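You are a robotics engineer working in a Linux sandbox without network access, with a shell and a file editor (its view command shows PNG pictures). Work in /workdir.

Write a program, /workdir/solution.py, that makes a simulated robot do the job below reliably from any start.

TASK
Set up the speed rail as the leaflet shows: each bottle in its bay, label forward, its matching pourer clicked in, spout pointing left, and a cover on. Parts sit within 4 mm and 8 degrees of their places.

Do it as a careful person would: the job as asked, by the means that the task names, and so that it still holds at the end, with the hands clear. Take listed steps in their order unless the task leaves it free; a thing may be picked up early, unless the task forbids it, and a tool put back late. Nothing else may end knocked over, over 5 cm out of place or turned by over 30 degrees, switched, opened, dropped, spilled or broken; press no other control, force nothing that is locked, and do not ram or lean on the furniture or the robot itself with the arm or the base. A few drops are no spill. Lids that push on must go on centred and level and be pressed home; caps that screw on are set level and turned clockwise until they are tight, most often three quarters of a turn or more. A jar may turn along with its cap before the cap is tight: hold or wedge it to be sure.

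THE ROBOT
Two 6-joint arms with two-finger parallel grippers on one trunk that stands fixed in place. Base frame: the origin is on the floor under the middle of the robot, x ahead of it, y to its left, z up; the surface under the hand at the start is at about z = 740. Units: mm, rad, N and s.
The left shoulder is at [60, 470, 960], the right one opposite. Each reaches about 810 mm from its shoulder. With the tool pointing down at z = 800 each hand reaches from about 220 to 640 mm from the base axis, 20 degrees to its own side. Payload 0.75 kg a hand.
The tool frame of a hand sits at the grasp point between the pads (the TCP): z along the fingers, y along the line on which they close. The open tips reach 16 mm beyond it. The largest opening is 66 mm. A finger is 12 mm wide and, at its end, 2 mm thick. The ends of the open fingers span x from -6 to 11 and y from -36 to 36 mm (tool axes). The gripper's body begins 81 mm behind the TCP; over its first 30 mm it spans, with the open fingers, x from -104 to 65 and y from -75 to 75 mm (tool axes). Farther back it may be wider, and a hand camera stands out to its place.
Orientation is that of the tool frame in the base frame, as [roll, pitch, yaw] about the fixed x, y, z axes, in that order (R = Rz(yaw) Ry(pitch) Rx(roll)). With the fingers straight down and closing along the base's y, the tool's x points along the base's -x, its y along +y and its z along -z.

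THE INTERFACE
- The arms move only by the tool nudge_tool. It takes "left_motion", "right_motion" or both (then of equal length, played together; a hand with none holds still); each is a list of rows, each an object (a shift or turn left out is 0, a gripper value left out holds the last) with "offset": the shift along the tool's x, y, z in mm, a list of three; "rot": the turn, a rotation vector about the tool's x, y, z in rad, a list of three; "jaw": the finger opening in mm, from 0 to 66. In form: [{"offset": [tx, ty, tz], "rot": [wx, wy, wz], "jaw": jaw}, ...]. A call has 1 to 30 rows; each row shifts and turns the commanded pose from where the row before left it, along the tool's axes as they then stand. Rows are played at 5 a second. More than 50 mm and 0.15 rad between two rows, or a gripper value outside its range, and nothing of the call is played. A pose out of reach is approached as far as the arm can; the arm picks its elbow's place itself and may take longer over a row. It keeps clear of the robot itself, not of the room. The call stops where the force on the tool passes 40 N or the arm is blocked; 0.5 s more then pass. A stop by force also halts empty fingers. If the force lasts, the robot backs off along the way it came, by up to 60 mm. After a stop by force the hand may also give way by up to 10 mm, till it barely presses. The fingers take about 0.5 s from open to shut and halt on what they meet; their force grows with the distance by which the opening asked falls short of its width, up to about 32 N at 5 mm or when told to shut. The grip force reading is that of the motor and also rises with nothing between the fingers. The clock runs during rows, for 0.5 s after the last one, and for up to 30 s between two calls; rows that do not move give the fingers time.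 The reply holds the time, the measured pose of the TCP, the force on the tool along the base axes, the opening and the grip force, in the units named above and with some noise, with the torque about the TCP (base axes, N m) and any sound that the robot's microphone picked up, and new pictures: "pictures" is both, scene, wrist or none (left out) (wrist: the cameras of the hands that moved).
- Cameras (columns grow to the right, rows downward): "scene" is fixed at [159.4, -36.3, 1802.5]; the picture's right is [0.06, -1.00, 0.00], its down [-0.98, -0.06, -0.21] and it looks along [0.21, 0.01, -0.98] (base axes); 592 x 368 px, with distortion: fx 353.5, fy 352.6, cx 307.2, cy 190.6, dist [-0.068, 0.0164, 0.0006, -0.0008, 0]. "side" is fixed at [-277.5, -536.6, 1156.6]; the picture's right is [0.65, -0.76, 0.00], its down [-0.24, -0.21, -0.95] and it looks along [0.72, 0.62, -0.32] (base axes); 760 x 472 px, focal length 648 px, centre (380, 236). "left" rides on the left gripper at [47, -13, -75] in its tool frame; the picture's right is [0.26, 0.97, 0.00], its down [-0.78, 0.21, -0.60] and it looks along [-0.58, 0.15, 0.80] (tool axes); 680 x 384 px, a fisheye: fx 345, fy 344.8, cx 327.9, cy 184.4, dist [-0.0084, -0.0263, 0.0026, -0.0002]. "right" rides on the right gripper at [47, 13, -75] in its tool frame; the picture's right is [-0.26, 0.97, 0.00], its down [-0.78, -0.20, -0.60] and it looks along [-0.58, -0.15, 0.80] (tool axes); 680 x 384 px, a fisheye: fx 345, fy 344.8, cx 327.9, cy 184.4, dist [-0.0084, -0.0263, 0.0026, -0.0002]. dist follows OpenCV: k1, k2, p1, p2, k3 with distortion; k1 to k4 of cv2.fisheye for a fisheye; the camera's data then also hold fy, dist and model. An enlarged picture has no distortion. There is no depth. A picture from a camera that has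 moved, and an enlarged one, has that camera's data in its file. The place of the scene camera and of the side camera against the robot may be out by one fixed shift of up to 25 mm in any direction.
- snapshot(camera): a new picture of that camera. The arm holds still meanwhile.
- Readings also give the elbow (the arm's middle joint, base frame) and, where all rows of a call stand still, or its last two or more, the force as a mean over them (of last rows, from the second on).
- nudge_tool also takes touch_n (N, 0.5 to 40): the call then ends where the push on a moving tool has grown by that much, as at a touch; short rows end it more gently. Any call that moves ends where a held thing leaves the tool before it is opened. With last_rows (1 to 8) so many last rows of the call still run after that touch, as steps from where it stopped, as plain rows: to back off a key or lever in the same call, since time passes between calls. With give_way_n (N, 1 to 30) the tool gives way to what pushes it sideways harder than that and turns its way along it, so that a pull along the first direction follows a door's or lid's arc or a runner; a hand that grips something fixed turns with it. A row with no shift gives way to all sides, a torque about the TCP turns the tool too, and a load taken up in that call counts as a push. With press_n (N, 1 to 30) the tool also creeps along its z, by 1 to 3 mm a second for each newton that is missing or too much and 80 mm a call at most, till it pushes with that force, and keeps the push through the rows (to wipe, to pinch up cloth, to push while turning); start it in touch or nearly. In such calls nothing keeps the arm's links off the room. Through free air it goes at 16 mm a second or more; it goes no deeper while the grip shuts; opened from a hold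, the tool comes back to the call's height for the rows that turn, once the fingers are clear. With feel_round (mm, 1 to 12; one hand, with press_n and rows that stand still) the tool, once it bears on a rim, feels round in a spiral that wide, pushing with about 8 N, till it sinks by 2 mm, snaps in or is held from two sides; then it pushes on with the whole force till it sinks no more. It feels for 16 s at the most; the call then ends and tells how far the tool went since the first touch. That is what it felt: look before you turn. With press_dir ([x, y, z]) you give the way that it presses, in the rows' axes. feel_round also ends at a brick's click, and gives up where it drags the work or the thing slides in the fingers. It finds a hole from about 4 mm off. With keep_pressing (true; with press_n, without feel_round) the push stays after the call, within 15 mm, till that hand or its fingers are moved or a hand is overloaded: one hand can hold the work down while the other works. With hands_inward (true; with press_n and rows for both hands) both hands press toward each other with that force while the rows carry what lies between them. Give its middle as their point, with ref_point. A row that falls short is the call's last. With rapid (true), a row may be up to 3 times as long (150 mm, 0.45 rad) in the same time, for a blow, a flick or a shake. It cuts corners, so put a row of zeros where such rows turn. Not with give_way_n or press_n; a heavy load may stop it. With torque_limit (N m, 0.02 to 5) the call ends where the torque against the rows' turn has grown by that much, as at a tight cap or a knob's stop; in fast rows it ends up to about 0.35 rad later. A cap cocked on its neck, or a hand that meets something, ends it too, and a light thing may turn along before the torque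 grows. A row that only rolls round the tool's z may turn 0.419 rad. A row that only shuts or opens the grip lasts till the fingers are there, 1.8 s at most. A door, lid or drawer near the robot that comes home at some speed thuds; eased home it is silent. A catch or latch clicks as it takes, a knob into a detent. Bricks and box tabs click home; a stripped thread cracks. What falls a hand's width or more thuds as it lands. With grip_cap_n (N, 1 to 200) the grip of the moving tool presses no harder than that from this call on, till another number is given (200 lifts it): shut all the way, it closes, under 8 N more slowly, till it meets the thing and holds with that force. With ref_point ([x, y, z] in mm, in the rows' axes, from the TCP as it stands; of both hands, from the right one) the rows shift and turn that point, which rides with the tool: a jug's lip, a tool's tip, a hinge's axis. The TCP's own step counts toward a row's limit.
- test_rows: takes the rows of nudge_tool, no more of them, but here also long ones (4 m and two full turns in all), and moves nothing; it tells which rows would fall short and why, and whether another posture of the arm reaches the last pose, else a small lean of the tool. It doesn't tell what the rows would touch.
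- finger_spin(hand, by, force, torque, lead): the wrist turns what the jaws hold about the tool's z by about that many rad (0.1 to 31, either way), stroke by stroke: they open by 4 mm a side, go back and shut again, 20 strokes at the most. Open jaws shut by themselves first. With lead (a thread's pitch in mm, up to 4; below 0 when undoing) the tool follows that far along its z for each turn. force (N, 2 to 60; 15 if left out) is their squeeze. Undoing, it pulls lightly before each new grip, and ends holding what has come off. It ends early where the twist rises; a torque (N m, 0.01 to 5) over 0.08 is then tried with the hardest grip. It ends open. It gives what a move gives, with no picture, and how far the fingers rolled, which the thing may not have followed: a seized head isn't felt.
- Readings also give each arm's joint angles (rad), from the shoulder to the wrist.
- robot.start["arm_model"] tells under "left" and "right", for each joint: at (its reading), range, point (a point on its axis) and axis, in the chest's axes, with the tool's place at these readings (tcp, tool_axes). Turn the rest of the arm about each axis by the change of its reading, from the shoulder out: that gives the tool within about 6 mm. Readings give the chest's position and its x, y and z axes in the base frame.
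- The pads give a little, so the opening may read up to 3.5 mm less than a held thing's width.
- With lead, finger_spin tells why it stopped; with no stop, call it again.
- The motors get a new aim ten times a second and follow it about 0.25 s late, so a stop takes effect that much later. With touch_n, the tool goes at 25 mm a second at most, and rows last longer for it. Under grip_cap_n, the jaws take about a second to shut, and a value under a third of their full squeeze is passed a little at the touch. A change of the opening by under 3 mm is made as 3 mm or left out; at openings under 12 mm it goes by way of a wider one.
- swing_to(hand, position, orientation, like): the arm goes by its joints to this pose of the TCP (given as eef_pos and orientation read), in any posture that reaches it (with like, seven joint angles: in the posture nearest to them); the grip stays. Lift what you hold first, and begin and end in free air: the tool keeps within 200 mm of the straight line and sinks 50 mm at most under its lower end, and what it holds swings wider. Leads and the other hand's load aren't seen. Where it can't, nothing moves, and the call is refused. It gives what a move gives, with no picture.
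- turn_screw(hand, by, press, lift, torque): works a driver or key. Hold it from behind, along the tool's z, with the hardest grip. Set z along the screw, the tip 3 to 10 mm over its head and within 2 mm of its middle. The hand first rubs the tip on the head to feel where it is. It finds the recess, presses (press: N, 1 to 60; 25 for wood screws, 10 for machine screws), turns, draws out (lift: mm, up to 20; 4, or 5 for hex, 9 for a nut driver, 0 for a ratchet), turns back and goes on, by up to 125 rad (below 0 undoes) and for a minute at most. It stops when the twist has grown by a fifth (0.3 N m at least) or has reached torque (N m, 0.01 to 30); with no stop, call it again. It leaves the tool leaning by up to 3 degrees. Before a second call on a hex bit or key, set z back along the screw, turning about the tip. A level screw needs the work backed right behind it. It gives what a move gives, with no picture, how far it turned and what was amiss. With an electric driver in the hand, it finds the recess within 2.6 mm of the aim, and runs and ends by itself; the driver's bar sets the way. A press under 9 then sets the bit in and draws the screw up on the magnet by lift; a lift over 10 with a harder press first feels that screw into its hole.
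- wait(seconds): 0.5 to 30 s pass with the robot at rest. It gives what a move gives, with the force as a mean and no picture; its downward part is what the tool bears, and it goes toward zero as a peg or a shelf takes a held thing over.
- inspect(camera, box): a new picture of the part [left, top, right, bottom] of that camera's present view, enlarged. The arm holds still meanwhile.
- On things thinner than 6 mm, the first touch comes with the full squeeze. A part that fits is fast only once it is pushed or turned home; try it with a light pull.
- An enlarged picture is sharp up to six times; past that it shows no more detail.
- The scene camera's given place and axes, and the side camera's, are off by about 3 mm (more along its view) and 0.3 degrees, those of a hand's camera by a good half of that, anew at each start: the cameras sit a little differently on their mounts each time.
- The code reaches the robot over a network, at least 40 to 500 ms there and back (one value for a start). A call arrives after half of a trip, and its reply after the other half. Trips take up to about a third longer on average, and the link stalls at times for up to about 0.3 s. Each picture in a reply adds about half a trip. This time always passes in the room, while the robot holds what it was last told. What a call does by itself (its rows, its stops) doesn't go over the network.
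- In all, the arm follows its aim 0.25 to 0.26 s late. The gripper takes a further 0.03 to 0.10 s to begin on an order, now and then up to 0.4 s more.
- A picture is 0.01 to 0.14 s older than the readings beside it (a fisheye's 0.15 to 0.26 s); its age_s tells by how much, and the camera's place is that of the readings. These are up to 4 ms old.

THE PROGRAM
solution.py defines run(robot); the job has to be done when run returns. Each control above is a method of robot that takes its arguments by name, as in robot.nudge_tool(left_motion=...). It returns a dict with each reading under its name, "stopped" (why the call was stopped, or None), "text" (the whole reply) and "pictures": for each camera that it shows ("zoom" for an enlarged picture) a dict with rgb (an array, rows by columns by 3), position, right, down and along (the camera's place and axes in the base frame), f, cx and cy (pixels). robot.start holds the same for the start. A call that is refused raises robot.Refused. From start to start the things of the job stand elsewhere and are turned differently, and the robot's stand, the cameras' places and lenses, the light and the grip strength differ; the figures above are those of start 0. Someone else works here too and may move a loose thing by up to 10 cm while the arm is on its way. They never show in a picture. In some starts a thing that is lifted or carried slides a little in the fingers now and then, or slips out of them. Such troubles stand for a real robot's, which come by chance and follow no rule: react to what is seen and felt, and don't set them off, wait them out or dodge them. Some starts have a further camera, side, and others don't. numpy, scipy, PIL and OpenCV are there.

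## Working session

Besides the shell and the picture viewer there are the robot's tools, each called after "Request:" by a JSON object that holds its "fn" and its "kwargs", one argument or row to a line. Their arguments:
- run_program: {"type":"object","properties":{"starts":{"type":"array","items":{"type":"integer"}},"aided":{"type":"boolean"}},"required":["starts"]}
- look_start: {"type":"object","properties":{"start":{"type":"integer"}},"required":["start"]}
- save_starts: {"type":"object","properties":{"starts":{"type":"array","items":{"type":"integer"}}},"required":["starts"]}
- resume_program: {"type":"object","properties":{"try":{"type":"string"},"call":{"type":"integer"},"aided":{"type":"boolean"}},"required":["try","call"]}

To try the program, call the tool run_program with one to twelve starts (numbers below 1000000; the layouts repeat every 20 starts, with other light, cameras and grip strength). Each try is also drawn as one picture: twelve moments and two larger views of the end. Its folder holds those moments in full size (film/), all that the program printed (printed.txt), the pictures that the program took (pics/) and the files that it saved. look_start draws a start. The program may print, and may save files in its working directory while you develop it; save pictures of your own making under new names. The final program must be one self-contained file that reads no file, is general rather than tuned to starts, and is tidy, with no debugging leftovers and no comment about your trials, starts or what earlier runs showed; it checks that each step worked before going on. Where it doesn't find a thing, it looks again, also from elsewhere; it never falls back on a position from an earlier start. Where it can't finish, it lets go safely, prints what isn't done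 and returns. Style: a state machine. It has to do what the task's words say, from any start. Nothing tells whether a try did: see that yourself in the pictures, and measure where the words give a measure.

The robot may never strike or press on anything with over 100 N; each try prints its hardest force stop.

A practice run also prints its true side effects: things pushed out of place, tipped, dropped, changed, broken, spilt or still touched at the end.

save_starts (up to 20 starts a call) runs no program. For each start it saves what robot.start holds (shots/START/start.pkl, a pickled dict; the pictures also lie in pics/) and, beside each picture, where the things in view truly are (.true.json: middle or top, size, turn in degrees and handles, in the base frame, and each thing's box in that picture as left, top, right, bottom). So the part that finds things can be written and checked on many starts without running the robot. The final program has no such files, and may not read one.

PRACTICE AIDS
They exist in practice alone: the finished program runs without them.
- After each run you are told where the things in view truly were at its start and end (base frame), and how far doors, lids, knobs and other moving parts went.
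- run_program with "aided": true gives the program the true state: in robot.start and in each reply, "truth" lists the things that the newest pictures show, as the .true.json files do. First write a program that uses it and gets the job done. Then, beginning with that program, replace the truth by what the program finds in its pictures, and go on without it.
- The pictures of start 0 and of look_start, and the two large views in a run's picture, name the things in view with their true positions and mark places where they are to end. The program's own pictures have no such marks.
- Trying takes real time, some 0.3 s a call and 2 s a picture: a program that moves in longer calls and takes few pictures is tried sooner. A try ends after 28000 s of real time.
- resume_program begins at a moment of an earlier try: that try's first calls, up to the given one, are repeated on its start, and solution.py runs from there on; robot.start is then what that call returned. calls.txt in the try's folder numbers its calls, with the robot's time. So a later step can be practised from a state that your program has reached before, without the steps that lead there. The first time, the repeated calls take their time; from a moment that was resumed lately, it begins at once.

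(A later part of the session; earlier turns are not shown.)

```bash
cd /workdir; for r in runs/021_*; do echo == $r; grep "TROUBLE\|CRASH\|STUCK\|END\|missing \['" $r/out.txt | cut -c1-250 | head -12; done
```

```text
== runs/021_start0
[713] missing ['berry cover']
[960] missing ['lime cover']
[960] TROUBLE choose there is no way to go on with the covers 3.24 times; it has an f, cx and cy of its own 
[971] missing ['lime cover']
[971] TROUBLE choose there is no way to go on with the covers 3.24 times; it has an f, cx and cy of its own 
[1033] END wall 1136.89 rail [462.86  43.22 783.  ] 0.43
== runs/021_start1
[121] TROUBLE insert something is in the way time_s: 168.7 | left_eef_pos: [170.8, 705.1, 1122.6] | left_orientation: [3.129, 0.019, -2.072] | left_contact_force: [-0.1, 0.1, 0.7] | left_ft_torque: [-0.03, -0.03, 0.03] | left_gripper_width: 66.0 | le
[122] TROUBLE carry stopped in row 4 (right hand): the force on the tool passed its limit at 40 N (the readings are from after the stop); the commanded pose is now the measured one time_s: 170.1 | left_eef_pos: [170.8, 705.1, 1122.6] | left_orientati
[147] TROUBLE examine the lime bottle is not where it was 2.00 times; it has an f, cx and cy of its own 
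[171] TROUBLE examine the lime bottle is not where it was 1.99 times; it has an f, cx and cy of its own 
[196] TROUBLE pick the lime bottle is not where it was 1.53 times; it has an f, cx and cy of its own 
[215] TROUBLE pick the lime bottle is not where it was 1.54 times; it has an f, cx and cy of its own 
[234] TROUBLE pick the lime bottle is not where it was 1.54 times; it has an f, cx and cy of its own 
[253] TROUBLE pick the lime bottle is not where it was 1.54 times; it has an f, cx and cy of its own 
[253] END wall 264.65 rail [554.61 -61.89 783.  ] -0.05
== runs/021_start2
[315] TROUBLE insert stopped in row 1 (right hand): the force on the tool passed its limit at 40 N (the readings are from after the stop); the commanded pose is now the measured one time_s: 423.0 | left_eef_pos: [163.0, 703.1, 1121.9] | left_orientat
[316] TROUBLE carry stopped in row 3 (right hand): the force on the tool passed its limit at 40 N (the readings are from after the stop); the commanded pose is now the measured one time_s: 424.4 | left_eef_pos: [163.0, 703.1, 1121.9] | left_orientati
[330] missing ['lime bottle']
[377] missing ['lime bottle']
[422] missing ['lime bottle']
[471] missing ['lime bottle']
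[517] missing ['lime bottle']
[517] TROUBLE choose there is no way to go on with the bottles 3.06 times; it has an f, cx and cy of its own 
[527] missing ['lime bottle']
[527] TROUBLE choose there is no way to go on with the bottles 3.06 times; it has an f, cx and cy of its own 
[537] missing ['lime bottle']
[537] TROUBLE choose there is no way to go on with the bottles 3.06 times; it has an f, cx and cy of its own 
== runs/021_start3
[364] TROUBLE carry stopped in row 4 (right hand): the force on the tool passed its limit at 44 N (the readings are from after the stop); the commanded pose is now the measured one time_s: 637.9 | left_eef_pos: [158.1, 701.8, 1120.3] | left_orientati
[997] END wall 1194.89 rail [462.11 131.48 783.  ] -0.32
== runs/021_start4
[620] missing ['lime pourer']
[664] missing ['lime pourer', 'syrup pourer']
[664] TROUBLE choose there is no way to go on with the pourers 3.47 times; it has an f, cx and cy of its own 
[820] TROUBLE pick the gin cover is not where it was 2.58 times; it has an f, cx and cy of its own 
[1074] END wall 1173.71 rail [564.2   85.89 783.  ] -0.14
== runs/021_start5
[947] END wall 991.86 rail [516.95  -8.71 783.  ] 0.06
```

```bash
cd /workdir; ls; ls src dev runs | head -120; wc -l src/*.py dev/*.py
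```

```text
dev
pics
runs
shots
solution.py
src
start0
dev:
a.png
arm0.py
b.png
base.py
cal_004_start0.pkl
cal_004_start4.pkl
e1.py
e10.py
e11.py
e12.py
e13.py
e14.py
e15.py
e16.py
e2.py
e3.py
e4.py
e5.py
e6.py
e7.py
e8.py
e9.py
ed.py
fit1.py
fit2.py
fit3.py
fit4.py
fit5.py
fit6.py
fr.py
leaf.py
leafT.png
lib.py
main.py
mk.sh
plot.py
pnp.py
rec.py
sc.py
shifts012.pkl
sk.py
src_v1
t.py
t2.py
v.py

runs:
002_start2
003_start0
004_start0
004_start4
005_start0
006_start0
007_start0
008_start0
009_start0
010_start0
010_start4
011_start0
012_start0
012_start1
012_start2
012_start3
012_start4
012_start5
012_start6
012_start7
012_start8
012_start9
013_start0
013_start4
013_start5
014_start0
014_start4
014_start5
015_start4
016_start0
016_start5
017_start1
017_start2
018_start0
018_start1
019_start0
019_start2
019_start3
020_start0
021_start0
021_start1
021_start2
021_start3
021_start4
021_start5

src:
10_geometry.py
20_vision.py
25_parts.py
27_kinds.py
30_arm.py
35_calibration.py
40_bench.py
50_plan.py
60_job.py
    96 src/10_geometry.py
   259 src/20_vision.py
    84 src/25_parts.py
   155 src/27_kinds.py
   267 src/30_arm.py
    83 src/35_calibration.py
   163 src/40_bench.py
   207 src/50_plan.py
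   284 src/60_job.py
    28 dev/arm0.py
   168 dev/base.py
    19 dev/e1.py
    14 dev/e10.py
    27 dev/e11.py
    10 dev/e12.py
    27 dev/e13.py
    11 dev/e14.py
    24 dev/e15.py
    24 dev/e16.py
    33 dev/e2.py
    12 dev/e3.py
    14 dev/e4.py
    24 dev/e5.py
    41 dev/e6.py
    16 dev/e7.py
    13 dev/e8.py
    19 dev/e9.py
     4 dev/ed.py
    21 dev/fit1.py
    31 dev/fit2.py
    31 dev/fit3.py
    25 dev/fit4.py
    31 dev/fit5.py
    20 dev/fit6.py
    24 dev/fr.py
    42 dev/leaf.py
    66 dev/lib.py
     7 dev/main.py
    20 dev/plot.py
    59 dev/pnp.py
    72 dev/rec.py
    15 dev/sc.py
     7 dev/sk.py
    19 dev/t.py
    14 dev/t2.py
    21 dev/v.py
  2651 total
```

```bash
cd /workdir; cat src/10_geometry.py src/20_vision.py
```

```text
import functools
import itertools
import math

import cv2
import numpy as np
from scipy.optimize import linear_sum_assignment
from scipy.sparse.csgraph import dijkstra
from scipy.spatial.transform import Rotation

rad = math.radians
UP = np.array([0.0, 0.0, 1.0])


# ------------------------------------------------------------------ geometry

def turn(vector):
    """Rotation matrix of a rotation vector."""
    return cv2.Rodrigues(np.asarray(vector, float))[0]


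def turn_vector(matrix):
    return Rotation.from_matrix(matrix).as_rotvec()


def about_y(angle):
    c, s = math.cos(angle), math.sin(angle)
    return np.array([[c, 0, s], [0, 1, 0], [-s, 0, c]])


def about_z(angle):
    c, s = math.cos(angle), math.sin(angle)
    return np.array([[c, -s, 0], [s, c, 0], [0, 0, 1]])


def wrap(angle):
    return (angle + math.pi) % math.tau - math.pi


def norm(vectors):
    return np.linalg.norm(vectors, axis=-1)


def unit(vectors):
    return vectors / np.maximum(norm(vectors), 1e-9)[..., None]


def radial(angles):
    """Level unit vectors at these headings."""
    return np.stack([np.cos(angles), np.sin(angles), np.zeros_like(angles)], -1)


def mean_angle(angles, weights):
    """The weighted mean of these angles and their spread round it."""
    mean = math.atan2(weights @ np.sin(angles), weights @ np.cos(angles))
    return mean, math.sqrt(weights @ wrap(angles - mean) ** 2 / weights.sum())


class Pose:
    """A place p and axes R (as columns)."""

    def __init__(self, p=(0, 0, 0), R=np.eye(3)):
        self.p = np.array(p, float)
        self.R = R

    def __call__(self, points):
        return np.asarray(points, float) @ self.R.T + self.p

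    def __matmul__(self, other):
        return Pose(self(other.p), self.R @ other.R)

    def inverse(self):
        return Pose(-self.R.T @ self.p, self.R.T)

    def shifted(self, by):
        return Pose(self.p + by, self.R)

    def varied(self, twist):
        """Shifted by twist[:3] and turned about its own place by twist[3:], in the outer axes."""
        return Pose(self.p + twist[:3], turn(twist[3:]) @ self.R)

    def since(self, other):
        """The twist that leads from the other pose to this one."""
        return np.r_[self.p - other.p, turn_vector(self.R @ other.R.T)]

    @property
    def heading(self):
        return math.atan2(self.R[1, 0] - self.R[0, 1], self.R[0, 0] + self.R[1, 1])

    @property
    def tilt(self):
        return math.acos(min(1.0, self.R[2, 2]))


def upright(p, heading=0.0):
    return Pose(p, about_z(heading))


# -------------------------------------------------------------------- vision

class Outline:
    """Edges of a part as samples in its own frame.

    A sample has a point and a tangent; `bulge` moves it sideways as the camera sees it (the
    outline of something round); it shows only where `facing` points at the camera; `shade`
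    is +1 where it gets brighter across the edge, -1 where darker and 0 where that is open.
    `cores` are upright cylinders (radius, bottom, top) that hide the samples behind them.
    """

    def __init__(self, cores=()):
        self.cores = cores
        self.points, self.tangents, self.facing = (np.zeros((0, 3)) for _ in range(3))
        self.bulge, self.shade = np.zeros(0), np.zeros(0)
        self.tags = np.zeros(0, str)

    def add(self, tag, points, tangents, bulge=0.0, facing=(0, 0, 0), shade=0):
        n = len(points)
        self.points = np.r_[self.points, points]
        self.tangents = np.r_[self.tangents, np.broadcast_to(unit(tangents), (n, 3))]
        self.facing = np.r_[self.facing, np.broadcast_to(facing, (n, 3))]
        self.bulge = np.r_[self.bulge, np.broadcast_to(bulge, n)]
        self.shade = np.r_[self.shade, np.full(n, shade)]
        self.tags = np.r_[self.tags, np.full(n, tag)]
        return self

    def ring(self, tag, radius, z, n=36, facing=(0, 0), span=math.pi, centre=(0, 0), **more):
        """A level circle or arc; facing gives the outward and the upward part."""
        angles = ((np.arange(n) + 0.5) / n * 2 - 1) * span
        out = radial(angles)
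        return self.add(tag, radius * out + [*centre, z], radial(angles + math.pi / 2),
                        facing=facing[0] * out + facing[1] * UP, **more)

    def line(self, tag, a, b, n=8, **more):
        a, b = np.array(a, float), np.array(b, float)
        return self.add(tag, a + np.outer((np.arange(n) + 0.5) / n, b - a), b - a, **more)

    def tube(self, tag, a, b, radius_a, radius_b, n=8, shade=0):
        """Both flanks of a round rod."""
        radii = radius_a + (np.arange(n) + 0.5) / n * (radius_b - radius_a)
        self.line(tag, a, b, n, bulge=radii, shade=shade)
        return self.line(tag, b, a, n, bulge=radii[::-1], shade=shade)

    def only(self, *tags):
        part = Outline(self.cores)
        keep = np.isin(self.tags, tags)
        for name in ("points", "tangents", "facing", "bulge", "shade", "tags"):
            setattr(part, name, getattr(self, name)[keep])
        return part

    def without(self, *tags):
        return self.only(*set(self.tags) - set(tags))

    def hidden(self, points, eye):
        hidden = np.zeros(len(points), bool)
        way = eye - points
        nearest = -(points * way)[:, :2].sum(1) / np.maximum((way * way)[:, :2].sum(1), 1e-9)
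        for radius, *ends in self.cores:
            first, last = np.sort((np.array(ends)[:, None] - points[:, 2]) / (way[:, 2] + 1e-9), 0)
            share = np.clip(nearest, np.maximum(first, 0), last)
            hidden |= (last > 0) & (norm((points + share[:, None] * way)[:, :2]) < radius)
        return hidden


def shares(colours):
    return (colours + 1) / (colours + 1).sum(-1, keepdims=True)


def off_tint(tints, tint, least, most):
    """How far the tints lie from a range of strengths of one tint."""
    strength = np.clip(tints @ tint / (tint @ tint + 1e-9), least, most)
    return norm(tints - strength[..., None] * tint)


class View:
    """An enlarged (so distortion-free) picture with the pose of its camera."""

    BINS = 8

    def __init__(self, picture, correction=Pose()):
        self.image = cv2.GaussianBlur(picture["rgb"].astype(np.float32), (0, 0), 0.9)
        self.size = np.array(self.image.shape[1::-1])
        self.focal = picture["f"]
        self.centre = np.array([picture["cx"], picture["cy"]]) - 0.5
        axes = np.array([picture["right"], picture["down"], picture["along"]], float).T
        self.given = Pose(picture["position"], Rotation.from_matrix(axes).as_matrix())
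        self.camera = correction @ self.given
        self.free = np.ones(self.image.shape[:2], np.uint8)
        self.edge_maps = {}

    def project(self, points):
        local = (points - self.camera.p) @ self.camera.R
        return self.focal * local[..., :2] / np.maximum(local[..., 2:], 1.0) + self.centre

    def scale(self, point):
        """Pixels to the millimetre at a point."""
        return self.focal / max((point - self.camera.p) @ self.camera.R[:, 2], 30.0)

    def mask(self, points, margin=3):
        """Leave out what the hull of these points covers."""
        points = points[(points - self.camera.p) @ self.camera.R[:, 2] > 10]
        if len(points) > 2:
            hull = cv2.convexHull(self.project(points).round().astype(np.int32))
            cv2.fillConvexPoly(self.free, hull, 0)
            cv2.polylines(self.free, [hull], True, 0, round(2 * margin))

    def shows(self, pixels):
        inside = ((pixels > 2) & (pixels < self.size - 3)).all(-1)
        at = np.clip(pixels, 0, self.size - 1).astype(int)
        return inside & (self.free[at[..., 1], at[..., 0]] > 0)

    def sample(self, pixels):
        grid = pixels.reshape(len(pixels), -1, 2).astype(np.float32)
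        colours = cv2.remap(self.image, grid, None, cv2.INTER_LINEAR, borderMode=cv2.BORDER_REPLICATE)
        return colours.reshape(pixels.shape[:-1] + (3,))

    def tints(self, points):
        """The colour at each point as shares of red, green and blue, less those of the picture's grey."""
        everywhere = shares(self.image[::8, ::8].reshape(-1, 3))
        greyest = everywhere[norm(everywhere - 1 / 3).argsort()[:len(everywhere) // 2]]
        return shares(self.sample(self.project(points))) - np.median(greyest, 0)

    def edge_points(self, outline, pose):
        """Where the samples lie in the room, their normals in the picture, and which face us."""
        points, tangents = pose(outline.points), outline.tangents @ pose.R.T
        across = np.cross(points - self.camera.p, tangents)
        sine = np.clip(outline.bulge / np.maximum(norm(across), 1.0), -0.8, 0.8)
        points = points + unit(across) * (outline.bulge / np.sqrt(1 - sine ** 2))[:, None]
        sight = unit(points - self.camera.p)
        normals = unit(np.cross(sight, tangents) @ self.camera.R[:, :2])
        facing = ((outline.facing @ pose.R.T) * sight).sum(1) <= 0.0
        facing &= ~outline.hidden(*map(pose.inverse(), (points, self.camera.p)))
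        return points, normals, facing & (np.abs((sight * tangents).sum(1)) < 0.99)

    def trace(self, outline, pose):
        points, normals, facing = self.edge_points(outline, pose)
        pixels = self.project(points)
        return pixels, normals, facing & self.shows(pixels)

    def edges(self, pixels, normals, reach, shade):
        """The edges met across each sample: their distances in pixels and strengths (0 to 1)."""
        steps = np.arange(-math.ceil(reach) - 2, math.ceil(reach) + 3.0)
        lines = pixels[:, None] + steps[:, None] * normals[:, None]
        along = 1.5 * normals[:, None, ::-1] * [1, -1]
        before, middle, after = (self.sample(lines + k * along) for k in (-1, 0, 1))
        profile = (before + middle + after) / 3
        slope = (profile[:, 2:] - profile[:, :-2]) / 2
        size = norm(slope)
        low, peak, high = size[:, :-2], size[:, 1:-1], size[:, 2:]
        askew = norm(after - before)[:, 2:-2] / 3
        found = (peak > low) & (peak >= high) & (peak > 1.5 * askew) & self.shows(lines[:, 2:-2])
        found &= slope[:, 1:-1].sum(-1) * shade[:, None] >= 0
        where = steps[2:-2] + np.clip((high - low) / np.maximum(4 * peak - 2 * low - 2 * high, 1e-6), -0.5, 0.5)
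        return where, found * peak ** 2 / (peak ** 2 + 3.0 ** 2)

    def edge_map(self, slack):
        """For each direction, how far an edge within `slack` pixels stands out from its surroundings."""
        slack = max(1, round(slack))
        if slack not in self.edge_maps:
            gx, gy = (cv2.Sobel(self.image, -1, *order) / 8 for order in ((1, 0), (0, 1)))
            xx, xy, yy = (gx * gx).sum(2), (gx * gy).sum(2), (gy * gy).sum(2)
            disc = cv2.getStructuringElement(cv2.MORPH_ELLIPSE, (2 * slack + 1,) * 2)
            maps = []
            for angle in np.arange(self.BINS) * math.pi / self.BINS:
                c, s = math.cos(angle), math.sin(angle)
                power = c * c * xx + 2 * c * s * xy + s * s * yy
                layer = cv2.dilate((power / (xx + yy + 1e-3)) ** 4 * power / (power + 3.0 ** 2), disc)
                layer = cv2.GaussianBlur(layer, (0, 0), slack / 2)
                maps.append(layer - cv2.blur(layer, (12 * slack + 1,) * 2))
            self.edge_maps[slack] = np.array(maps)
        return self.edge_maps[slack]


def search(view, outline, pose, shifts, step):
    """How well the outline matches at each of these shifts of the pose, which lie `step` mm apart."""
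    maps = view.edge_map(0.6 * step * view.scale(pose.p + shifts.mean(0)))
    scores = np.zeros(len(shifts))
    blocks = np.unique(np.round(shifts / 50), axis=0, return_inverse=True)[1].ravel()
    for block in range(blocks.max() + 1):
        these = shifts[blocks == block]
        middle = these.mean(0)
        points, normals, facing = view.edge_points(outline, pose.shifted(middle))
        bins = np.round(np.arctan2(normals[facing, 1], normals[facing, 0]) / math.pi * view.BINS).astype(int)
        pixels = view.project(points[facing] + (these - middle)[:, None])
        at = np.clip(pixels + 0.5, 0, view.size - 1).astype(int)
        shown = view.shows(pixels)
        total = (maps[bins % view.BINS, at[..., 1], at[..., 0]] * shown).sum(1)
        scores[blocks == block] = total / np.maximum(shown.sum(1), 0.7 * facing.sum() + 1)
    return scores


def level_grid(reach, step):
    ticks = np.arange(-round(reach / step), round(reach / step) + 1) * step
    grid = np.array([(x, y, 0.0) for x in ticks for y in ticks])
    return grid[norm(grid) <= reach + 0.5 * step]


class Match:
    """An outline fitted to a picture: its pose, how firmly that is fixed, and which samples met an edge."""

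    def __init__(self, pose, firmness, tags, met):
        self.pose, self.firmness, self.tags, self.met = pose, firmness, tags, met

    def support(self, *tags):
        met = self.met[np.isin(self.tags, tags)] if tags else self.met
        return met.sum() / max(len(met), 5)


def fit(view, outline, pose, spread, reach=3.0, expected=None):
    """Fit the outline to the edges within `reach` mm.

    `spread` is the doubt about the expected pose, as six standard deviations or a covariance.
    """
    expected = expected or pose
    spread = np.asarray(spread, float)
    prior = np.linalg.inv(spread) if spread.ndim == 2 else np.diag(spread ** -2.0)
    probes = np.diag([0.1] * 3 + [0.001] * 3)
    scale = view.scale(pose.p)
    finest = max(0.8, 0.22 * scale)
    widths = np.geomspace(max(reach * scale / 2, finest), finest, 4)
    for width in [*widths, finest]:
        pixels, normals, shown = view.trace(outline, pose)
        if shown.sum() < 6:
            return Match(pose, np.zeros((6, 6)), outline.tags[:0], np.zeros(0))
        slopes = np.array([((view.trace(outline, pose.varied(probe))[0] - pixels) * normals).sum(1) / probe.sum()
                           for probe in probes]).T[shown]
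        where, strength = view.edges(pixels[shown], normals[shown], 3 * width, outline.shade[shown])
        twist, off = np.zeros(6), pose.since(expected)
        for _ in range(6):
            weights = strength * np.exp(-0.5 * ((where - (slopes @ twist)[:, None]) / width) ** 2)
            total = weights.sum(1)
            met = total / (total + 0.15)
            aims = (weights * where).sum(1) / np.maximum(total, 1e-9)
            weighted = slopes.T * met / width ** 2
            twist = np.linalg.solve(weighted @ slopes + prior, weighted @ aims - prior @ off)
        pose = pose.varied(twist)
    return Match(pose, weighted @ slopes, outline.tags[shown], np.minimum(total, 1.0))


def best_places(scores, grid, count, apart):
    """Indices of the highest scores that lie well apart."""
    scores, chosen = scores.copy(), []
    for _ in range(count):
        chosen.append(int(scores.argmax()))
        scores[norm(grid - grid[chosen[-1]]) < apart] = -1
    return chosen


def find(view, outline, pose, reach, step, spread, turns=(0.0,), tries=3):
    """Search the picture within reach of the pose, fit at the likeliest places and keep the best."""
    grid = level_grid(reach, step)
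    poses = [pose.varied([0, 0, 0, 0, 0, angle]) for angle in turns]
    scores = np.array([search(view, outline, each, grid, step) for each in poses])
    matches = [fit(view, outline, poses[scores[:, k].argmax()].shifted(grid[k]), spread, 1.5 * step)
               for k in best_places(scores.max(0), grid, tries, 2.5 * step)]
    return max(matches, key=lambda match: match.met.sum())
```

```bash
cd /workdir; cat src/25_parts.py src/27_kinds.py
```

```text
# --------------------------------------------------------------------- parts

TABLE, BAY_FLOOR, BLOCK_TOP, RAIL_TOP = 740.0, 744.0, 772.0, 783.0
BAY_PITCH, HOLE_PITCH = 85.0, 52.0
DRINKS = ("gin", "rum", "lime", "syrup", "berry")   # the bays from left to right
LABEL_SPAN = rad(77)
SPOUT_TIP = np.array([9.0, 0.0, 55.5])
LEAFLET_WIDTH, LEAFLET_DEPTH, LEAFLET_HEIGHT = 420.0, 150.0, 262.0


def rectangle(outline, half_x, half_y, spacing):
    corners = [(half_x, -half_y, 0), (half_x, half_y, 0), (-half_x, half_y, 0), (-half_x, -half_y, 0)]
    for k, half in enumerate((half_y, half_x) * 2):
        outline.line("side", corners[k], corners[(k + 1) % 4], max(8, round(2 * half / spacing)))
    return outline


def rail_outline():
    """The rail's top plate, from its middle."""
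    outline = rectangle(Outline(), 40, 215, 14)
    for bay in range(-2, 3):
        outline.ring("hole", 31.0, 0, 28, centre=(0, BAY_PITCH * bay))
    return outline


def block_outline():
    """The top of the pourers' block; each seat shows either a flange or its hole."""
    outline = rectangle(Outline(), 22, 128, 7)
    for hole, radius in itertools.product(range(-2, 3), (9.7, 17.0)):
        outline.ring("seat", radius, 0, 12, centre=(0, HOLE_PITCH * hole))
    return outline


def leaflet_outline():
    """The leaning sheet, from the middle of its lower edge."""
    half = LEAFLET_WIDTH / 2
    corners = [(0, half, 0), (0, -half, 0), (LEAFLET_DEPTH, -half, LEAFLET_HEIGHT), (LEAFLET_DEPTH, half, LEAFLET_HEIGHT)]
    outline = Outline()
    for k in range(4):
        outline.line("side", corners[k], corners[(k + 1) % 4], 25, shade=-1)
    return outline


def bottle_outline():
    """From the middle of the foot, with the label towards x."""
    outline = Outline()
    outline.ring("foot", 27.8, 2.5, 24, facing=(1, 0)).tube("foot", (0, 0, 5), (0, 0, 45), 28.1, 28.1, 5)
    outline.tube("body", (0, 0, 45), (0, 0, 107), 28.1, 28.1, 10).ring("shoulder", 27.7, 110.5, 24, facing=(-1, 0))
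    outline.ring("level", 23.6, 111.5, 48).tube("drink", (0, 0, 45), (0, 0, 108), 25.5, 25.5, 8)
    outline.ring("neck", 14.0, 160, 20).tube("neck", (0, 0, 138), (0, 0, 150), 12.6, 12.6, 3)
    outline.tube("neck", (0, 0, 153), (0, 0, 159), 14.0, 14.0, 2)
    for z in (52.1, 54.7, 56.2, 98.0, 99.4, 102.2):
        outline.ring("label", 28.3, z, 12, facing=(1, 0), span=LABEL_SPAN)
    for out in radial(np.array([-LABEL_SPAN, LABEL_SPAN])):
        outline.line("seam", 28.3 * out + 55 * UP, 28.3 * out + 97 * UP, 12, facing=out)
    return outline


def pourer_outline():
    """From the middle of the flange's underside, with the spout towards x."""
    outline = Outline([(12.4, 3.2, 15.7), (16.4, 0.0, 2.9)])
    outline.ring("flange", 17.0, 0.3, 36, facing=(1, 0)).ring("flange", 16.85, 2.9, 36, facing=(-1, 0))
    outline.ring("collar", 12.8, 3.2, 24, facing=(1, 0)).ring("collar", 12.5, 16.0, 24, facing=(-1, 0))
    outline.tube("collar", (0, 0, 5), (0, 0, 15), 12.8, 12.8, 5)
    bend = np.array([-2.05, 0.0, 36.4])
    along = unit(SPOUT_TIP - bend)
    outline.tube("spout", (-2, 0, 19), bend - 3 * UP, 4.65, 3.9, 8).tube("spout", bend + 3 * along, SPOUT_TIP, 3.7, 2.55, 12)
    axes = about_y(math.acos(along[2]))
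    angles = np.arange(12) * math.tau / 12
    return outline.add("tip", SPOUT_TIP + 2.55 * radial(angles) @ axes.T, radial(angles + math.pi / 2) @ axes.T)


def cover_outline():
    """From the middle of the rim, which has a dark band."""
    outline = Outline()
    outline.ring("band", 16.6, 0, 30, facing=(1, 0), shade=1).ring("band", 16.6, 3.9, 30, facing=(1, 0), shade=-1)
    outline.ring("back", 16.6, 0, 16, facing=(-1, 0)).ring("back", 16.6, 3.9, 16, facing=(-1, 0))
    outline.tube("wall", (0, 0, 6), (0, 0, 54), 16.35, 16.35, 8)
    return outline.ring("top", 15.5, 57, 24, facing=(-1, 0))


RAIL, LEAFLET, BLOCK = rail_outline(), leaflet_outline(), block_outline()


def spots(*rings, count=24):
    return np.concatenate([radius * radial(np.arange(count) * math.tau / count) + z * UP for radius, z in rings])


class Kind:
    """What the parts of one sort share.

    bulk: (radius, top) of the upright cylinders that hold it; bottom: its lowest point;
    grip: the height where it is held, by this point of the tool (pad), coming in with this
    opening; width and squeeze: of the closed grip; lift: how far it goes straight in and out;
    seat and facing: its height and heading in the finished rail.
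    """

    def hold(self, pose, heading, lean):
        """The tool's pose for holding the part."""
        axes = tool_axes(heading, lean)
        return Pose(pose([0, 0, self.grip]) - axes @ self.pad, axes)

    def solids(self, place):
        return [(*place[:2], 0, 0, 0, radius, place[2] + top) for radius, top in self.bulk]

    def hull(self):
        """Points on the part's outside."""
        ends = [self.bottom] + [top for _, top in self.bulk]
        return spots(*[(radius, z) for (radius, top), low in zip(self.bulk, ends)
                       for z in np.linspace(low, top, 2 + int((top - low) / 30))], count=10)

    def locate(self, view, pose, bay, in_bay, reach):
        """Find the part standing within reach of the pose: its match and the doubt about its heading, or None."""
        unseen = ("foot",) if in_bay else ()
        spread = [10, 10, 2.5 if in_bay and self is not BOTTLE else 0.15, 0.002, 0.002, 0.1]
        match = find(view, self.plain.without(*unseen), pose, reach, self.step, spread)
        doubt = math.pi
        if self.facing:
            heading, doubt = self.turn_of(view, match.pose, bay)
            if doubt < rad(20):
                expected = upright(pose.p, heading)
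                match = fit(view, self.outline.without(*unseen), upright(match.pose.p, heading), spread, 1.5, expected)
                doubt = self.doubt_of(view, match) if match.support(self.mark) > 0.5 else doubt + rad(4)
            else:
                match.pose = upright(match.pose.p, heading)
            misfits = self.colour_misfits(view, match.pose)
            if misfits[bay] > misfits.min() + 0.02:
                return None
        sketch(view, self.outline, match, f"{self.name} {np.degrees(doubt):.0f}")
        return (match, doubt) if match.support(*self.sure) > 0.4 else None

    def poor_view(self, pose, eyes):
        """How far from the best direction each of these eyes sees the part."""
        x, y, z = unit(pose.inverse()(eyes) - self.middle * UP).T
        return np.abs(np.arcsin(z) - rad(45)) + (np.abs(np.abs(np.arctan2(y, x)) - self.best_side) if self.facing else 0)

    def colour_misfits(self, view, pose):
        """How badly the part's colours fit those of each bay."""
        points = pose(self.colour_spots)
        tints = view.tints(points)[view.shows(view.project(points))]
        return np.array([np.min([off_tint(tints, tint, 0, 1.5) for tint in known], 0).sum() / max(len(tints), 1)
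                         for known in self.tints])


class Bottle(Kind):
    name = "bottle"
    bulk, bottom = ((28, 120), (21, 131), (14, 160)), 0
    grip, pad, opening, width, squeeze, lift = 150, (3, 0, 4), 52, 26, 200, 62
    seat, entry, facing, weight = BAY_FLOOR, 39, math.pi, 3.5
    outline = bottle_outline()
    plain = outline.without("label", "seam")
    sure, mark, step, middle, size = ("body", "level"), "seam", 2.5, 95, 105
    distance, best_side = 240, rad(60)
    least_score, least_support = 0.18, 0.42
    colour_spots = spots((12, 111), (19, 111), (15, 60), (15, 10))
    tints = np.array([[(-0.5, 1, -0.5), (-19, -3, 22)], [(19, -1, -18), (34, -17, -17)], [(4, 6, -10), (-9, 16, -7)],
                      [(7, 2, -9), (17, 7, -24)], [(18, -12, -6), (2, -13, 11)]]) / 100   # liquid and label

    def doubt_of(self, view, match):
        """A label's end tells the less, the more it is turned away."""
        x, y, _ = match.pose.inverse()(view.camera.p)
        return rad(1.5) / max(0.3, math.cos(abs(math.atan2(y, x)) - LABEL_SPAN)) ** 2

    def turn_of(self, view, pose, bay):
        """Where the label faces, and the doubt about that, from the colours round the bottle."""
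        angles = np.radians(np.arange(0, 360, 2.0))
        band = pose.p + 28.3 * radial(angles)[:, None] + np.arange(56, 97, 2.0)[:, None] * UP
        tints = view.tints(band)
        liquid, label = self.tints[bay]
        likeness = off_tint(tints, liquid, 0, 1.1) - off_tint(tints, label, 0.55, 1.5)
        likeness = np.quantile(np.clip(likeness / 0.03, -1, 1), 0.7, axis=1)
        facing = (radial(angles) * unit((view.camera.p - band[:, 0]) * [1, 1, 0])).sum(1)
        weights = np.clip(2 * facing - 0.4, 0, 1) * view.shows(view.project(band)).mean(1)
        odds = (np.abs(wrap(angles[:, None] - angles)) < LABEL_SPAN) @ (weights * likeness)
        return mean_angle(angles, np.exp(odds - odds.max()))


class Pourer(Kind):
    name = "pourer"
    bulk, bottom = ((17, 3.2), (13, 16.2), (7, 38), (11, 58)), -24
    grip, pad, opening, width, squeeze, lift = 13.2, (3, 0, 10), 35, 24, 200, 44
    seat, entry, facing, weight = BAY_FLOOR + 160.3, 24, math.pi / 2, 0.2
    outline = pourer_outline()
    plain = outline.only("flange", "collar")
    sure, mark, step, middle, size = ("flange",), "tip", 1.2, 22, 50
    distance, best_side = 175, rad(45)
    colour_spots = spots((9.5, 16), (15, 3))
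    tints = np.array([[(-10, -3, 13)], [(24, -12, -12)], [(-5, 10, -5)], [(8, 5, -13)], [(2, -9, 7)]]) / 100

    def doubt_of(self, view, match):
        return rad(1)

    def turn_of(self, view, pose, bay):
        """Where the spout points, and the doubt about that."""
        spout = self.outline.only("spout", "tip")
        angles = np.radians(np.arange(0, 360, 5.0))
        width = max(1.0, 0.5 * view.scale(pose.p))
        odds = np.zeros(len(angles))
        for k, angle in enumerate(angles):
            pixels, normals, shown = view.trace(spout, Pose(pose.p, about_z(angle - pose.heading) @ pose.R))
            if shown.any():
                where, strength = view.edges(pixels[shown], normals[shown], 3 * width, spout.shade[shown])
                odds[k] = (strength * np.exp(-0.5 * (where / width) ** 2)).max(1).sum()
        return mean_angle(angles, np.exp(odds - odds.max()))


class Cover(Kind):
    name = "cover"
    bulk, bottom = ((16.5, 62),), 0
    grip, pad, opening, width, squeeze, lift = 36, (3, 0, 4), 48, 31, 16, 72
    seat, entry, facing, weight = BAY_FLOOR + 163.5, 55, None, 0.1
    outline = cover_outline()
    plain = outline.only("band", "wall", "top")
    sure, step, middle, size = ("band",), 1.5, 24, 55
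    distance = 175
    least_score, least_support = 0.24, 0.28


BOTTLE, POURER, COVER = Bottle(), Pourer(), Cover()


class Part:
    def __init__(self, kind, bay):
        self.kind, self.bay = kind, bay
        self.pose = None          # None while it is not found
        self.doubt = math.pi      # about its heading
        self.in_bay = self.studied = self.hidden = self.done = False

    def update(self, pose, doubt):
        """Take a new place, and the new heading unless the old one is surer."""
        if doubt <= self.doubt:
            self.pose, self.doubt = upright(pose.p, pose.heading), doubt
        else:
            self.pose = upright(pose.p, self.pose.heading)

    def __str__(self):
        return f"{DRINKS[self.bay]} {self.kind.name}"
```

```bash
cd /workdir; cat src/30_arm.py src/35_calibration.py
```

```text
# ---------------------------------------------------------------------- arms

UPPER_ARM = np.array([59.55, 0.0, 300.0])
FOREARM, HAND = 300.0, 199.7
JOINT_RANGE = np.array([[-3.054, 3.054], [-1.815, 1.221], [0.035, 3.107],
                        [-3.054, 3.054], [-1.832, 2.199], [-3.054, 3.054]])
JOINT_STIFFNESS = np.array([43.0, 265.0, 227.0, 10.4, 37.0, 10.4])   # N m / rad
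JOINT_LOAD = np.array([0.0, 11.0, 7.0, 0.0, 1.0, 0.0])   # N at the hand's middle, as which each joint sags
JOINT_FRICTION = np.array([2.5, 2.5, 3.0, 5.0, 3.5, 3.5]) / 1000   # rad, and half of the sag on top
OPEN, BACK_OFF = 66, 60.0


class Trouble(Exception):
    """A step did not work."""


class Blocked(Trouble):
    """The arm stopped short."""


def tool_axes(heading, lean):
    """Fingers down and leaning towards the heading, with the camera on the near side."""
    return about_z(heading) @ about_y(-lean) @ np.diag([-1.0, 1.0, -1.0])


def stance(pose):
    """Heading and lean of a tool pose."""
    heading = math.atan2(-pose.R[0, 1], pose.R[1, 1])
    return heading, math.atan2(pose.R[:, 2] @ radial(heading), -pose.R[2, 2])


def between(a, b, share):
    return a.varied(share * b.since(a))


def backed(pose, by=BACK_OFF):
    return pose.shifted(-by * pose.R[:, 2])


def finger_points(opening):
    """Points on the two fingers, in the tool's frame."""
    points = []
    for z in (15.5, 10, 4, -3, -10, -18, -26, -34, -42, -50, -60, -72):
        back, front, inner, outer = (np.interp(z, (-72, -50, -30, 15.5), edge) for edge in (
            (-15, -25, -18, -2), (24, 32, 25, 8), (4.5, 4.5, 3, 0), (26, 26, 20, 2)))
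        for x in np.linspace(back, front, 2 + int((front - back) / 9)):
            points += [(x, inner, z), (x, (inner + outer) / 2, z), (x, outer, z)]
    points = np.array(points) + [0, opening / 2, 0]
    return points, points * [1, -1, 1]


def zoom_box(centre, half, size):
    """A box of these half sides round the centre, pushed inside a picture of this size."""
    half = np.floor(half * min(1.0, *(size / 2 / half)))
    centre = np.clip(np.round(centre), half, size - half)
    return [int(value) for value in (*(centre - half), *(centre + half))]


class Arm:
    """One arm: its kinematics, the errors of its readings and camera, and its moves."""

    def __init__(self, robot, name):
        self.robot, self.name = robot, name
        self.side = 1 if name == "left" else -1
        self.shoulder = np.array([60.0, 470.0 * self.side, 960.0])
        self.errors = np.zeros(12)   # six joint offsets, then a twist of the camera's mount
        self.drift = np.zeros(6)     # which way each joint was last driven, from -1 to 1
        self.lag = np.zeros(6)       # added to the joints' aims for what their model leaves out
        self.held = self.in_hand = None   # the part in the hand, and its pose in the tool's frame
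        self.snapped = False
        self.take(robot.start)
        self.aim = self.reading
        self.lens = robot.start["pictures"][name]
        axes = np.array([self.lens[key] for key in ("right", "down", "along")]).T
        self.mount = self.reading.inverse() @ Pose(self.lens["position"], axes)

    # kinematics

    def chain(self, q):
        """The tool's pose, and a point on each joint's axis with that axis."""
        spin = -self.side
        waist = about_z(spin * q[0])
        upper = waist @ about_y(q[1])
        fore = upper @ about_y(q[2])
        rolled = fore @ about_z(spin * q[3])
        bent = rolled @ about_y(q[4])
        elbow = self.shoulder + upper @ UPPER_ARM
        wrist = elbow + FOREARM * fore[:, 2]
        points = np.array([self.shoulder, self.shoulder, elbow, wrist, wrist, wrist])
        axes = np.array([spin * UP, waist[:, 1], waist[:, 1], spin * fore[:, 2], rolled[:, 1], spin * bent[:, 2]])
        return Pose(wrist + HAND * bent[:, 2], bent @ about_z(spin * q[5])), points, axes

    def jacobian(self, q, point):
        _, points, axes = self.chain(q)
        return np.r_[np.cross(axes, point - points).T, axes.T]

    def solve(self, pose):
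        """The joint angles for a tool pose, or None."""
        x, y, z = pose.p - HAND * pose.R[:, 2] - self.shoulder
        upper, kink = math.hypot(*UPPER_ARM), math.atan2(UPPER_ARM[0], UPPER_ARM[2])
        cosine = (x * x + y * y + z * z - upper ** 2 - FOREARM ** 2) / (2 * upper * FOREARM)
        if abs(cosine) > 1:
            return None
        waist, elbow = math.atan2(y, x), math.acos(cosine)
        fore = math.atan2(math.hypot(x, y), z) - math.atan2(FOREARM * math.sin(elbow), upper + FOREARM * cosine) + elbow
        wrist = (about_z(waist) @ about_y(fore)).T @ pose.R
        spin = -self.side
        return np.array([spin * waist, fore - elbow - kink, elbow + kink, spin * math.atan2(wrist[1, 2], wrist[0, 2]),
                         math.acos(max(-1.0, min(1.0, wrist[2, 2]))), spin * math.atan2(wrist[2, 1], -wrist[2, 0])])

    def leeway(self, q):
        """How far (rad) the joints stay from their ends, a straight elbow and a straight wrist."""
        if q is None:
            return -1.0
        read = q - self.errors[:6]
        return min((read - JOINT_RANGE[:, 0]).min(), (JOINT_RANGE[:, 1] - read).min(),
                   read[2] - 0.35, read[4] - 0.15, 1.8 - abs(read[3]))

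    def camera(self, q, errors):
        """Where the camera truly is at the joint readings q."""
        return self.chain(q + errors[:6])[0] @ self.mount.varied(errors[6:])

    # readings

    def take(self, reply):
        read = {key[len(self.name) + 1:]: value for key, value in reply.items() if key.startswith(self.name + "_")}
        self.reading = Pose(read["eef_pos"], Rotation.from_euler("xyz", read["orientation"]).as_matrix())
        self.force = np.array(read["contact_force"])
        self.opening, self.squeeze = read["gripper_width"], read["grasp_force"]
        self.snapped |= any(sound in reply["text"] for sound in ("snap", "click"))
        q = np.delete(read["joint angles"], 2)
        weights = np.array([1, 1, 1, 200, 200, 200])   # the pose reads finer than the angles do
        system = np.r_[self.jacobian(q, self.reading.p) * weights[:, None], 100 * np.eye(6)]
        misfit = np.r_[self.reading.since(self.chain(q)[0]) * weights, np.zeros(6)]
        self.q_read = q + np.linalg.lstsq(system, misfit, rcond=None)[0]

    @property
    def q(self):
        return self.q_read + self.errors[:6]

    @property
    def pose(self):
        return self.chain(self.q)[0]

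    def viewpoint(self, point, heading, lean, distance, aside=0.0):
        """The tool pose that puts the point into the camera's picture, clear of the fingers."""
        axes = tool_axes(heading, lean)
        sight = unit(np.array([-0.4, 0.15 * self.side, 1]) if not aside else np.array([-0.3, aside, 1]))
        return Pose(point - axes @ (self.mount.p + distance * sight), axes)

    def load(self):
        """Points on the outside of the held part, in the tool's frame."""
        return self.in_hand(self.held.kind.hull()) if self.held else np.zeros((0, 3))

    def look(self, point, radius):
        """An enlarged picture of a ball round the point, with the fingers masked."""
        camera = self.camera(self.q_read, self.errors)
        x, y, z = local = camera.inverse()(point)
        pixel = self.lens["f"] * math.atan2(math.hypot(x, y), z) * unit(local[:2]) + [self.lens["cx"], self.lens["cy"]]
        half = max(40.0, self.lens["f"] * math.atan2(radius, norm(local)))
        box = zoom_box(pixel, np.full(2, half), np.array(self.lens["rgb"].shape[1::-1]))
        picture = self.robot.inspect(camera=self.name, box=box)["pictures"]["zoom"]
        view = View(picture, camera @ (self.chain(self.q_read)[0] @ self.mount).inverse())
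        for finger in finger_points(self.opening):
            view.mask(self.pose(finger), 1.5 * view.scale(self.pose.p))
        return view

    # moves

    def orders(self, poses, press):
        """The poses to ask for so that the tool gets to these, and presses its part down there (N)."""
        orders, last = [], self.q
        for pose in poses:
            q = self.solve(pose)
            if q is None:
                raise Blocked("out of reach")
            self.drift, last = np.clip(self.drift + (q - last) / 0.005, -1, 1), q
            sag = JOINT_LOAD * self.jacobian(q, backed(pose, 130).p)[2] / JOINT_STIFFNESS / 1000
            give = self.jacobian(q, pose(self.in_hand.p) if self.held else pose.p)[2] / JOINT_STIFFNESS / 1000
            sag += self.held.kind.weight * give if self.held else 0
            friction = self.drift * (JOINT_FRICTION + 0.5 * np.abs(sag) * (JOINT_LOAD > 5))
            orders.append(self.chain(q + sag - press * give + friction + self.lag - self.errors[:6])[0])
        return orders

    def rows(self, orders):
        """Rows from the present aim through the orders, and the aim after each."""
        rows, aims, aim = [], [], self.aim
        for order in orders:
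            step = order.since(aim)
            count = max(1, math.ceil(max(norm(step[:3]) / 48, norm(step[3:]) / 0.145)))
            for _ in range(count):
                rows.append({"offset": (step[:3] / count @ aim.R).tolist(), "rot": (step[3:] / count @ aim.R).tolist()})
                aim = aim.varied(step / count)
                aims.append(aim)
        return rows, aims

    def send(self, rows, aim, **options):
        reply = self.robot.nudge_tool(**{self.name + "_motion": rows}, **options)
        self.take(reply)
        self.aim = aim
        if reply["stopped"] or "out of reach" in reply["text"]:
            self.aim, self.lag = self.reading, np.zeros(6)
            raise Blocked(reply["stopped"] or "the arm fell short")

    def follow(self, poses, jaw=None, press=0.0):
        """Move through the tool poses, a row for each."""
        rows, aims = self.rows(self.orders(poses, press))
        if jaw is not None:
            rows[0]["jaw"] = jaw
        for first in range(0, len(rows), 30):
            self.send(rows[first:first + 30], aims[first:first + 30][-1])

    def glide(self, goal, step=10.0, start=None):
        """Move straight to the goal at about `step` mm a row."""
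        start = start or self.pose
        way = goal.since(start)
        count = max(1, math.ceil(max(norm(way[:3]), 300 * norm(way[3:])) / step))
        self.follow([between(start, goal, (k + 1) / count) for k in range(count)])

    def learn_lag(self, goal, gain=1.0):
        self.lag = np.clip(self.lag + gain * (self.solve(goal) - self.q), -0.035, 0.035)

    def settle(self, goal, within=1.0, tries=6):
        """Work off what friction leaves between the tool and the goal."""
        for _ in range(tries):
            if norm((self.pose.p - goal.p) * [1, 1, 0.5]) < within:
                return
            self.learn_lag(goal, 0.6)
            self.follow([goal])

    def creep(self, start, goal, step=15.0):
        """Move straight to the goal in stages, learning at each what friction takes on this way."""
        stages = [between(start, goal, share) for share in np.linspace(0, 1, 1 + math.ceil(norm(goal.p - start.p) / step))]
        for last, stage in itertools.pairwise(stages):
            self.glide(stage, 8, last)
            if norm(self.pose.p - stage.p) > 12:
                raise Blocked("something is in the way")
            self.learn_lag(stage, 0.5)

    def lower(self, goal, above, entry):
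        """Come down to the goal, giving way sideways from the entry's height on; tells whether it got there."""
        heights = np.linspace(entry, 0, 1 + math.ceil(entry / 9))
        self.settle(goal.shifted(above * UP), 2.5, 3)
        self.creep(goal.shifted(above * UP), goal.shifted(entry * UP), 7)
        self.settle(goal.shifted(entry * UP), 1.1, 3)
        note("entry", self.pose.p - goal.p - entry * UP)
        for last, height in itertools.pairwise(heights):
            self.glide(goal.shifted(height * UP), 4, goal.shifted(last * UP))
            note("  down", height, self.pose.p - goal.p - height * UP, self.force, sound())
            if self.pose.p[2] - goal.p[2] > height + 9:
                return False
        return True

    def rest(self, rows=1):
        self.send([{}] * rows, self.aim)

    def grip(self, opening, force=200):
        self.send([{"jaw": opening}, {}, {}], self.aim, grip_cap_n=force)

    def swing(self, order):
        """Go by the joints to a pose as the arm reads it; this also makes the aim known exactly."""
        q = self.solve(order)
        self.take(self.robot.swing_to(hand=self.name, position=order.p.tolist(), like=np.insert(q, 2, 0).tolist(),
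                                      orientation=Rotation.from_matrix(order.R).as_euler("xyz").tolist()))
        self.aim, self.lag = order, np.zeros(6)


# --------------------------------------------------------------- calibration

class Calibration:
    """Finds the joint offsets, the cameras' errors and the rail's place from pictures of the rail."""

    ARM_DOUBT = [0.012] * 3 + [0.07] * 3 + [1.8] * 3 + [0.003] * 3
    DOUBT = np.array([15, 15, 0.05] + [12] * 3 + [0.005] * 3 + 2 * ARM_DOUBT)
    LOOSE = [30, 30, 30, 0.08, 0.08, 0.08]

    def __init__(self, arms, scene_view, rail):
        self.arms, self.first_rail = arms, upright([*rail.p[:2], RAIL_TOP], rail.heading)
        self.errors = np.zeros(len(self.DOUBT))   # rail, scene camera, each arm
        self.sightings = [(None, None, scene_view)]
        self.readings = [self.read(self.sightings[0], fit(scene_view, RAIL, rail, self.LOOSE))]
        self.solve()

    def rail(self, errors=None):
        x, y, angle = (self.errors if errors is None else errors)[:3]
        return self.first_rail.varied(np.array([x, y, 0, 0, 0, angle]))

    def scene_correction(self, errors=None):
        pivot = Pose(self.first_rail.p)
        return pivot.varied((self.errors if errors is None else errors)[3:9]) @ pivot.inverse()

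    def share(self, arm, errors):
        return errors[9:21] if arm is self.arms[0] else errors[21:]

    def camera(self, sighting, errors):
        arm, q, view = sighting
        if arm is None:
            return self.scene_correction(errors) @ view.given
        return arm.camera(q, self.share(arm, errors)) @ (arm.chain(q)[0] @ arm.mount).inverse() @ view.given

    def read(self, sighting, match):
        """The camera as seen from the rail, with the weight that this measurement deserves."""
        camera = sighting[2].camera
        seen = match.pose.inverse() @ camera
        lever = np.eye(6)
        lever[:3, 3:] = np.cross(np.eye(3), camera.p - match.pose.p).T
        axes = np.kron(np.eye(2), match.pose.R.T) @ lever
        doubt = axes @ np.linalg.inv(match.firmness + 1e-6 * np.eye(6)) @ axes.T
        return seen, np.linalg.inv(np.linalg.cholesky(doubt + np.diag([0.2] * 3 + [0.0006] * 3) ** 2))

    def misfits(self, errors):
        from_rail = self.rail(errors).inverse()
        return np.array([weight @ (from_rail @ self.camera(sighting, errors)).since(seen)
                         for sighting, (seen, weight) in zip(self.sightings, self.readings)])

    def solve(self):
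        trust = np.ones(len(self.sightings))
        for _ in range(5):
            misfits = self.misfits(self.errors)
            slopes = np.array([((self.misfits(self.errors + 1e-4 * probe) - misfits) * trust[:, None]).ravel() / 1e-4
                               for probe in np.diag(self.DOUBT)]).T
            system = slopes.T @ slopes + np.eye(len(self.DOUBT))
            pull = slopes.T @ (misfits * trust[:, None]).ravel() + self.errors / self.DOUBT
            self.errors = self.errors - self.DOUBT * np.linalg.solve(system, pull)
            trust = 1 / np.sqrt(1 + (norm(self.misfits(self.errors)) / 5) ** 2)
        for arm in self.arms:
            arm.errors = self.share(arm, self.errors).copy()

    def add(self, arm, view):
        """Take in a hand's picture of the rail, if the rail can be made out in it."""
        turns = np.radians([0] if self.count(arm) > 1 else [-6, -3, 0, 3, 6])
        match = find(view, RAIL, self.rail(), 35 if self.count(arm) else 70, 5, self.LOOSE, turns)
        if match.support("hole") > 0.5 and match.support() > 0.55 and match.met.sum() > 40:
            self.sightings.append((arm, arm.q_read, view))
            self.readings.append(self.read(self.sightings[-1], match))
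            self.solve()
        return match

    def refine(self):
        for k, sighting in enumerate(self.sightings):
            sighting[2].camera = self.camera(sighting, self.errors)
            self.readings[k] = self.read(sighting, fit(sighting[2], RAIL, self.rail(), self.LOOSE, 1.5))
        self.solve()

    def count(self, arm):
        """How many of this arm's pictures agree with the result."""
        agree = norm(self.misfits(self.errors)) < 8
        return sum(ok for ok, sighting in zip(agree, self.sightings) if sighting[0] is arm)
```

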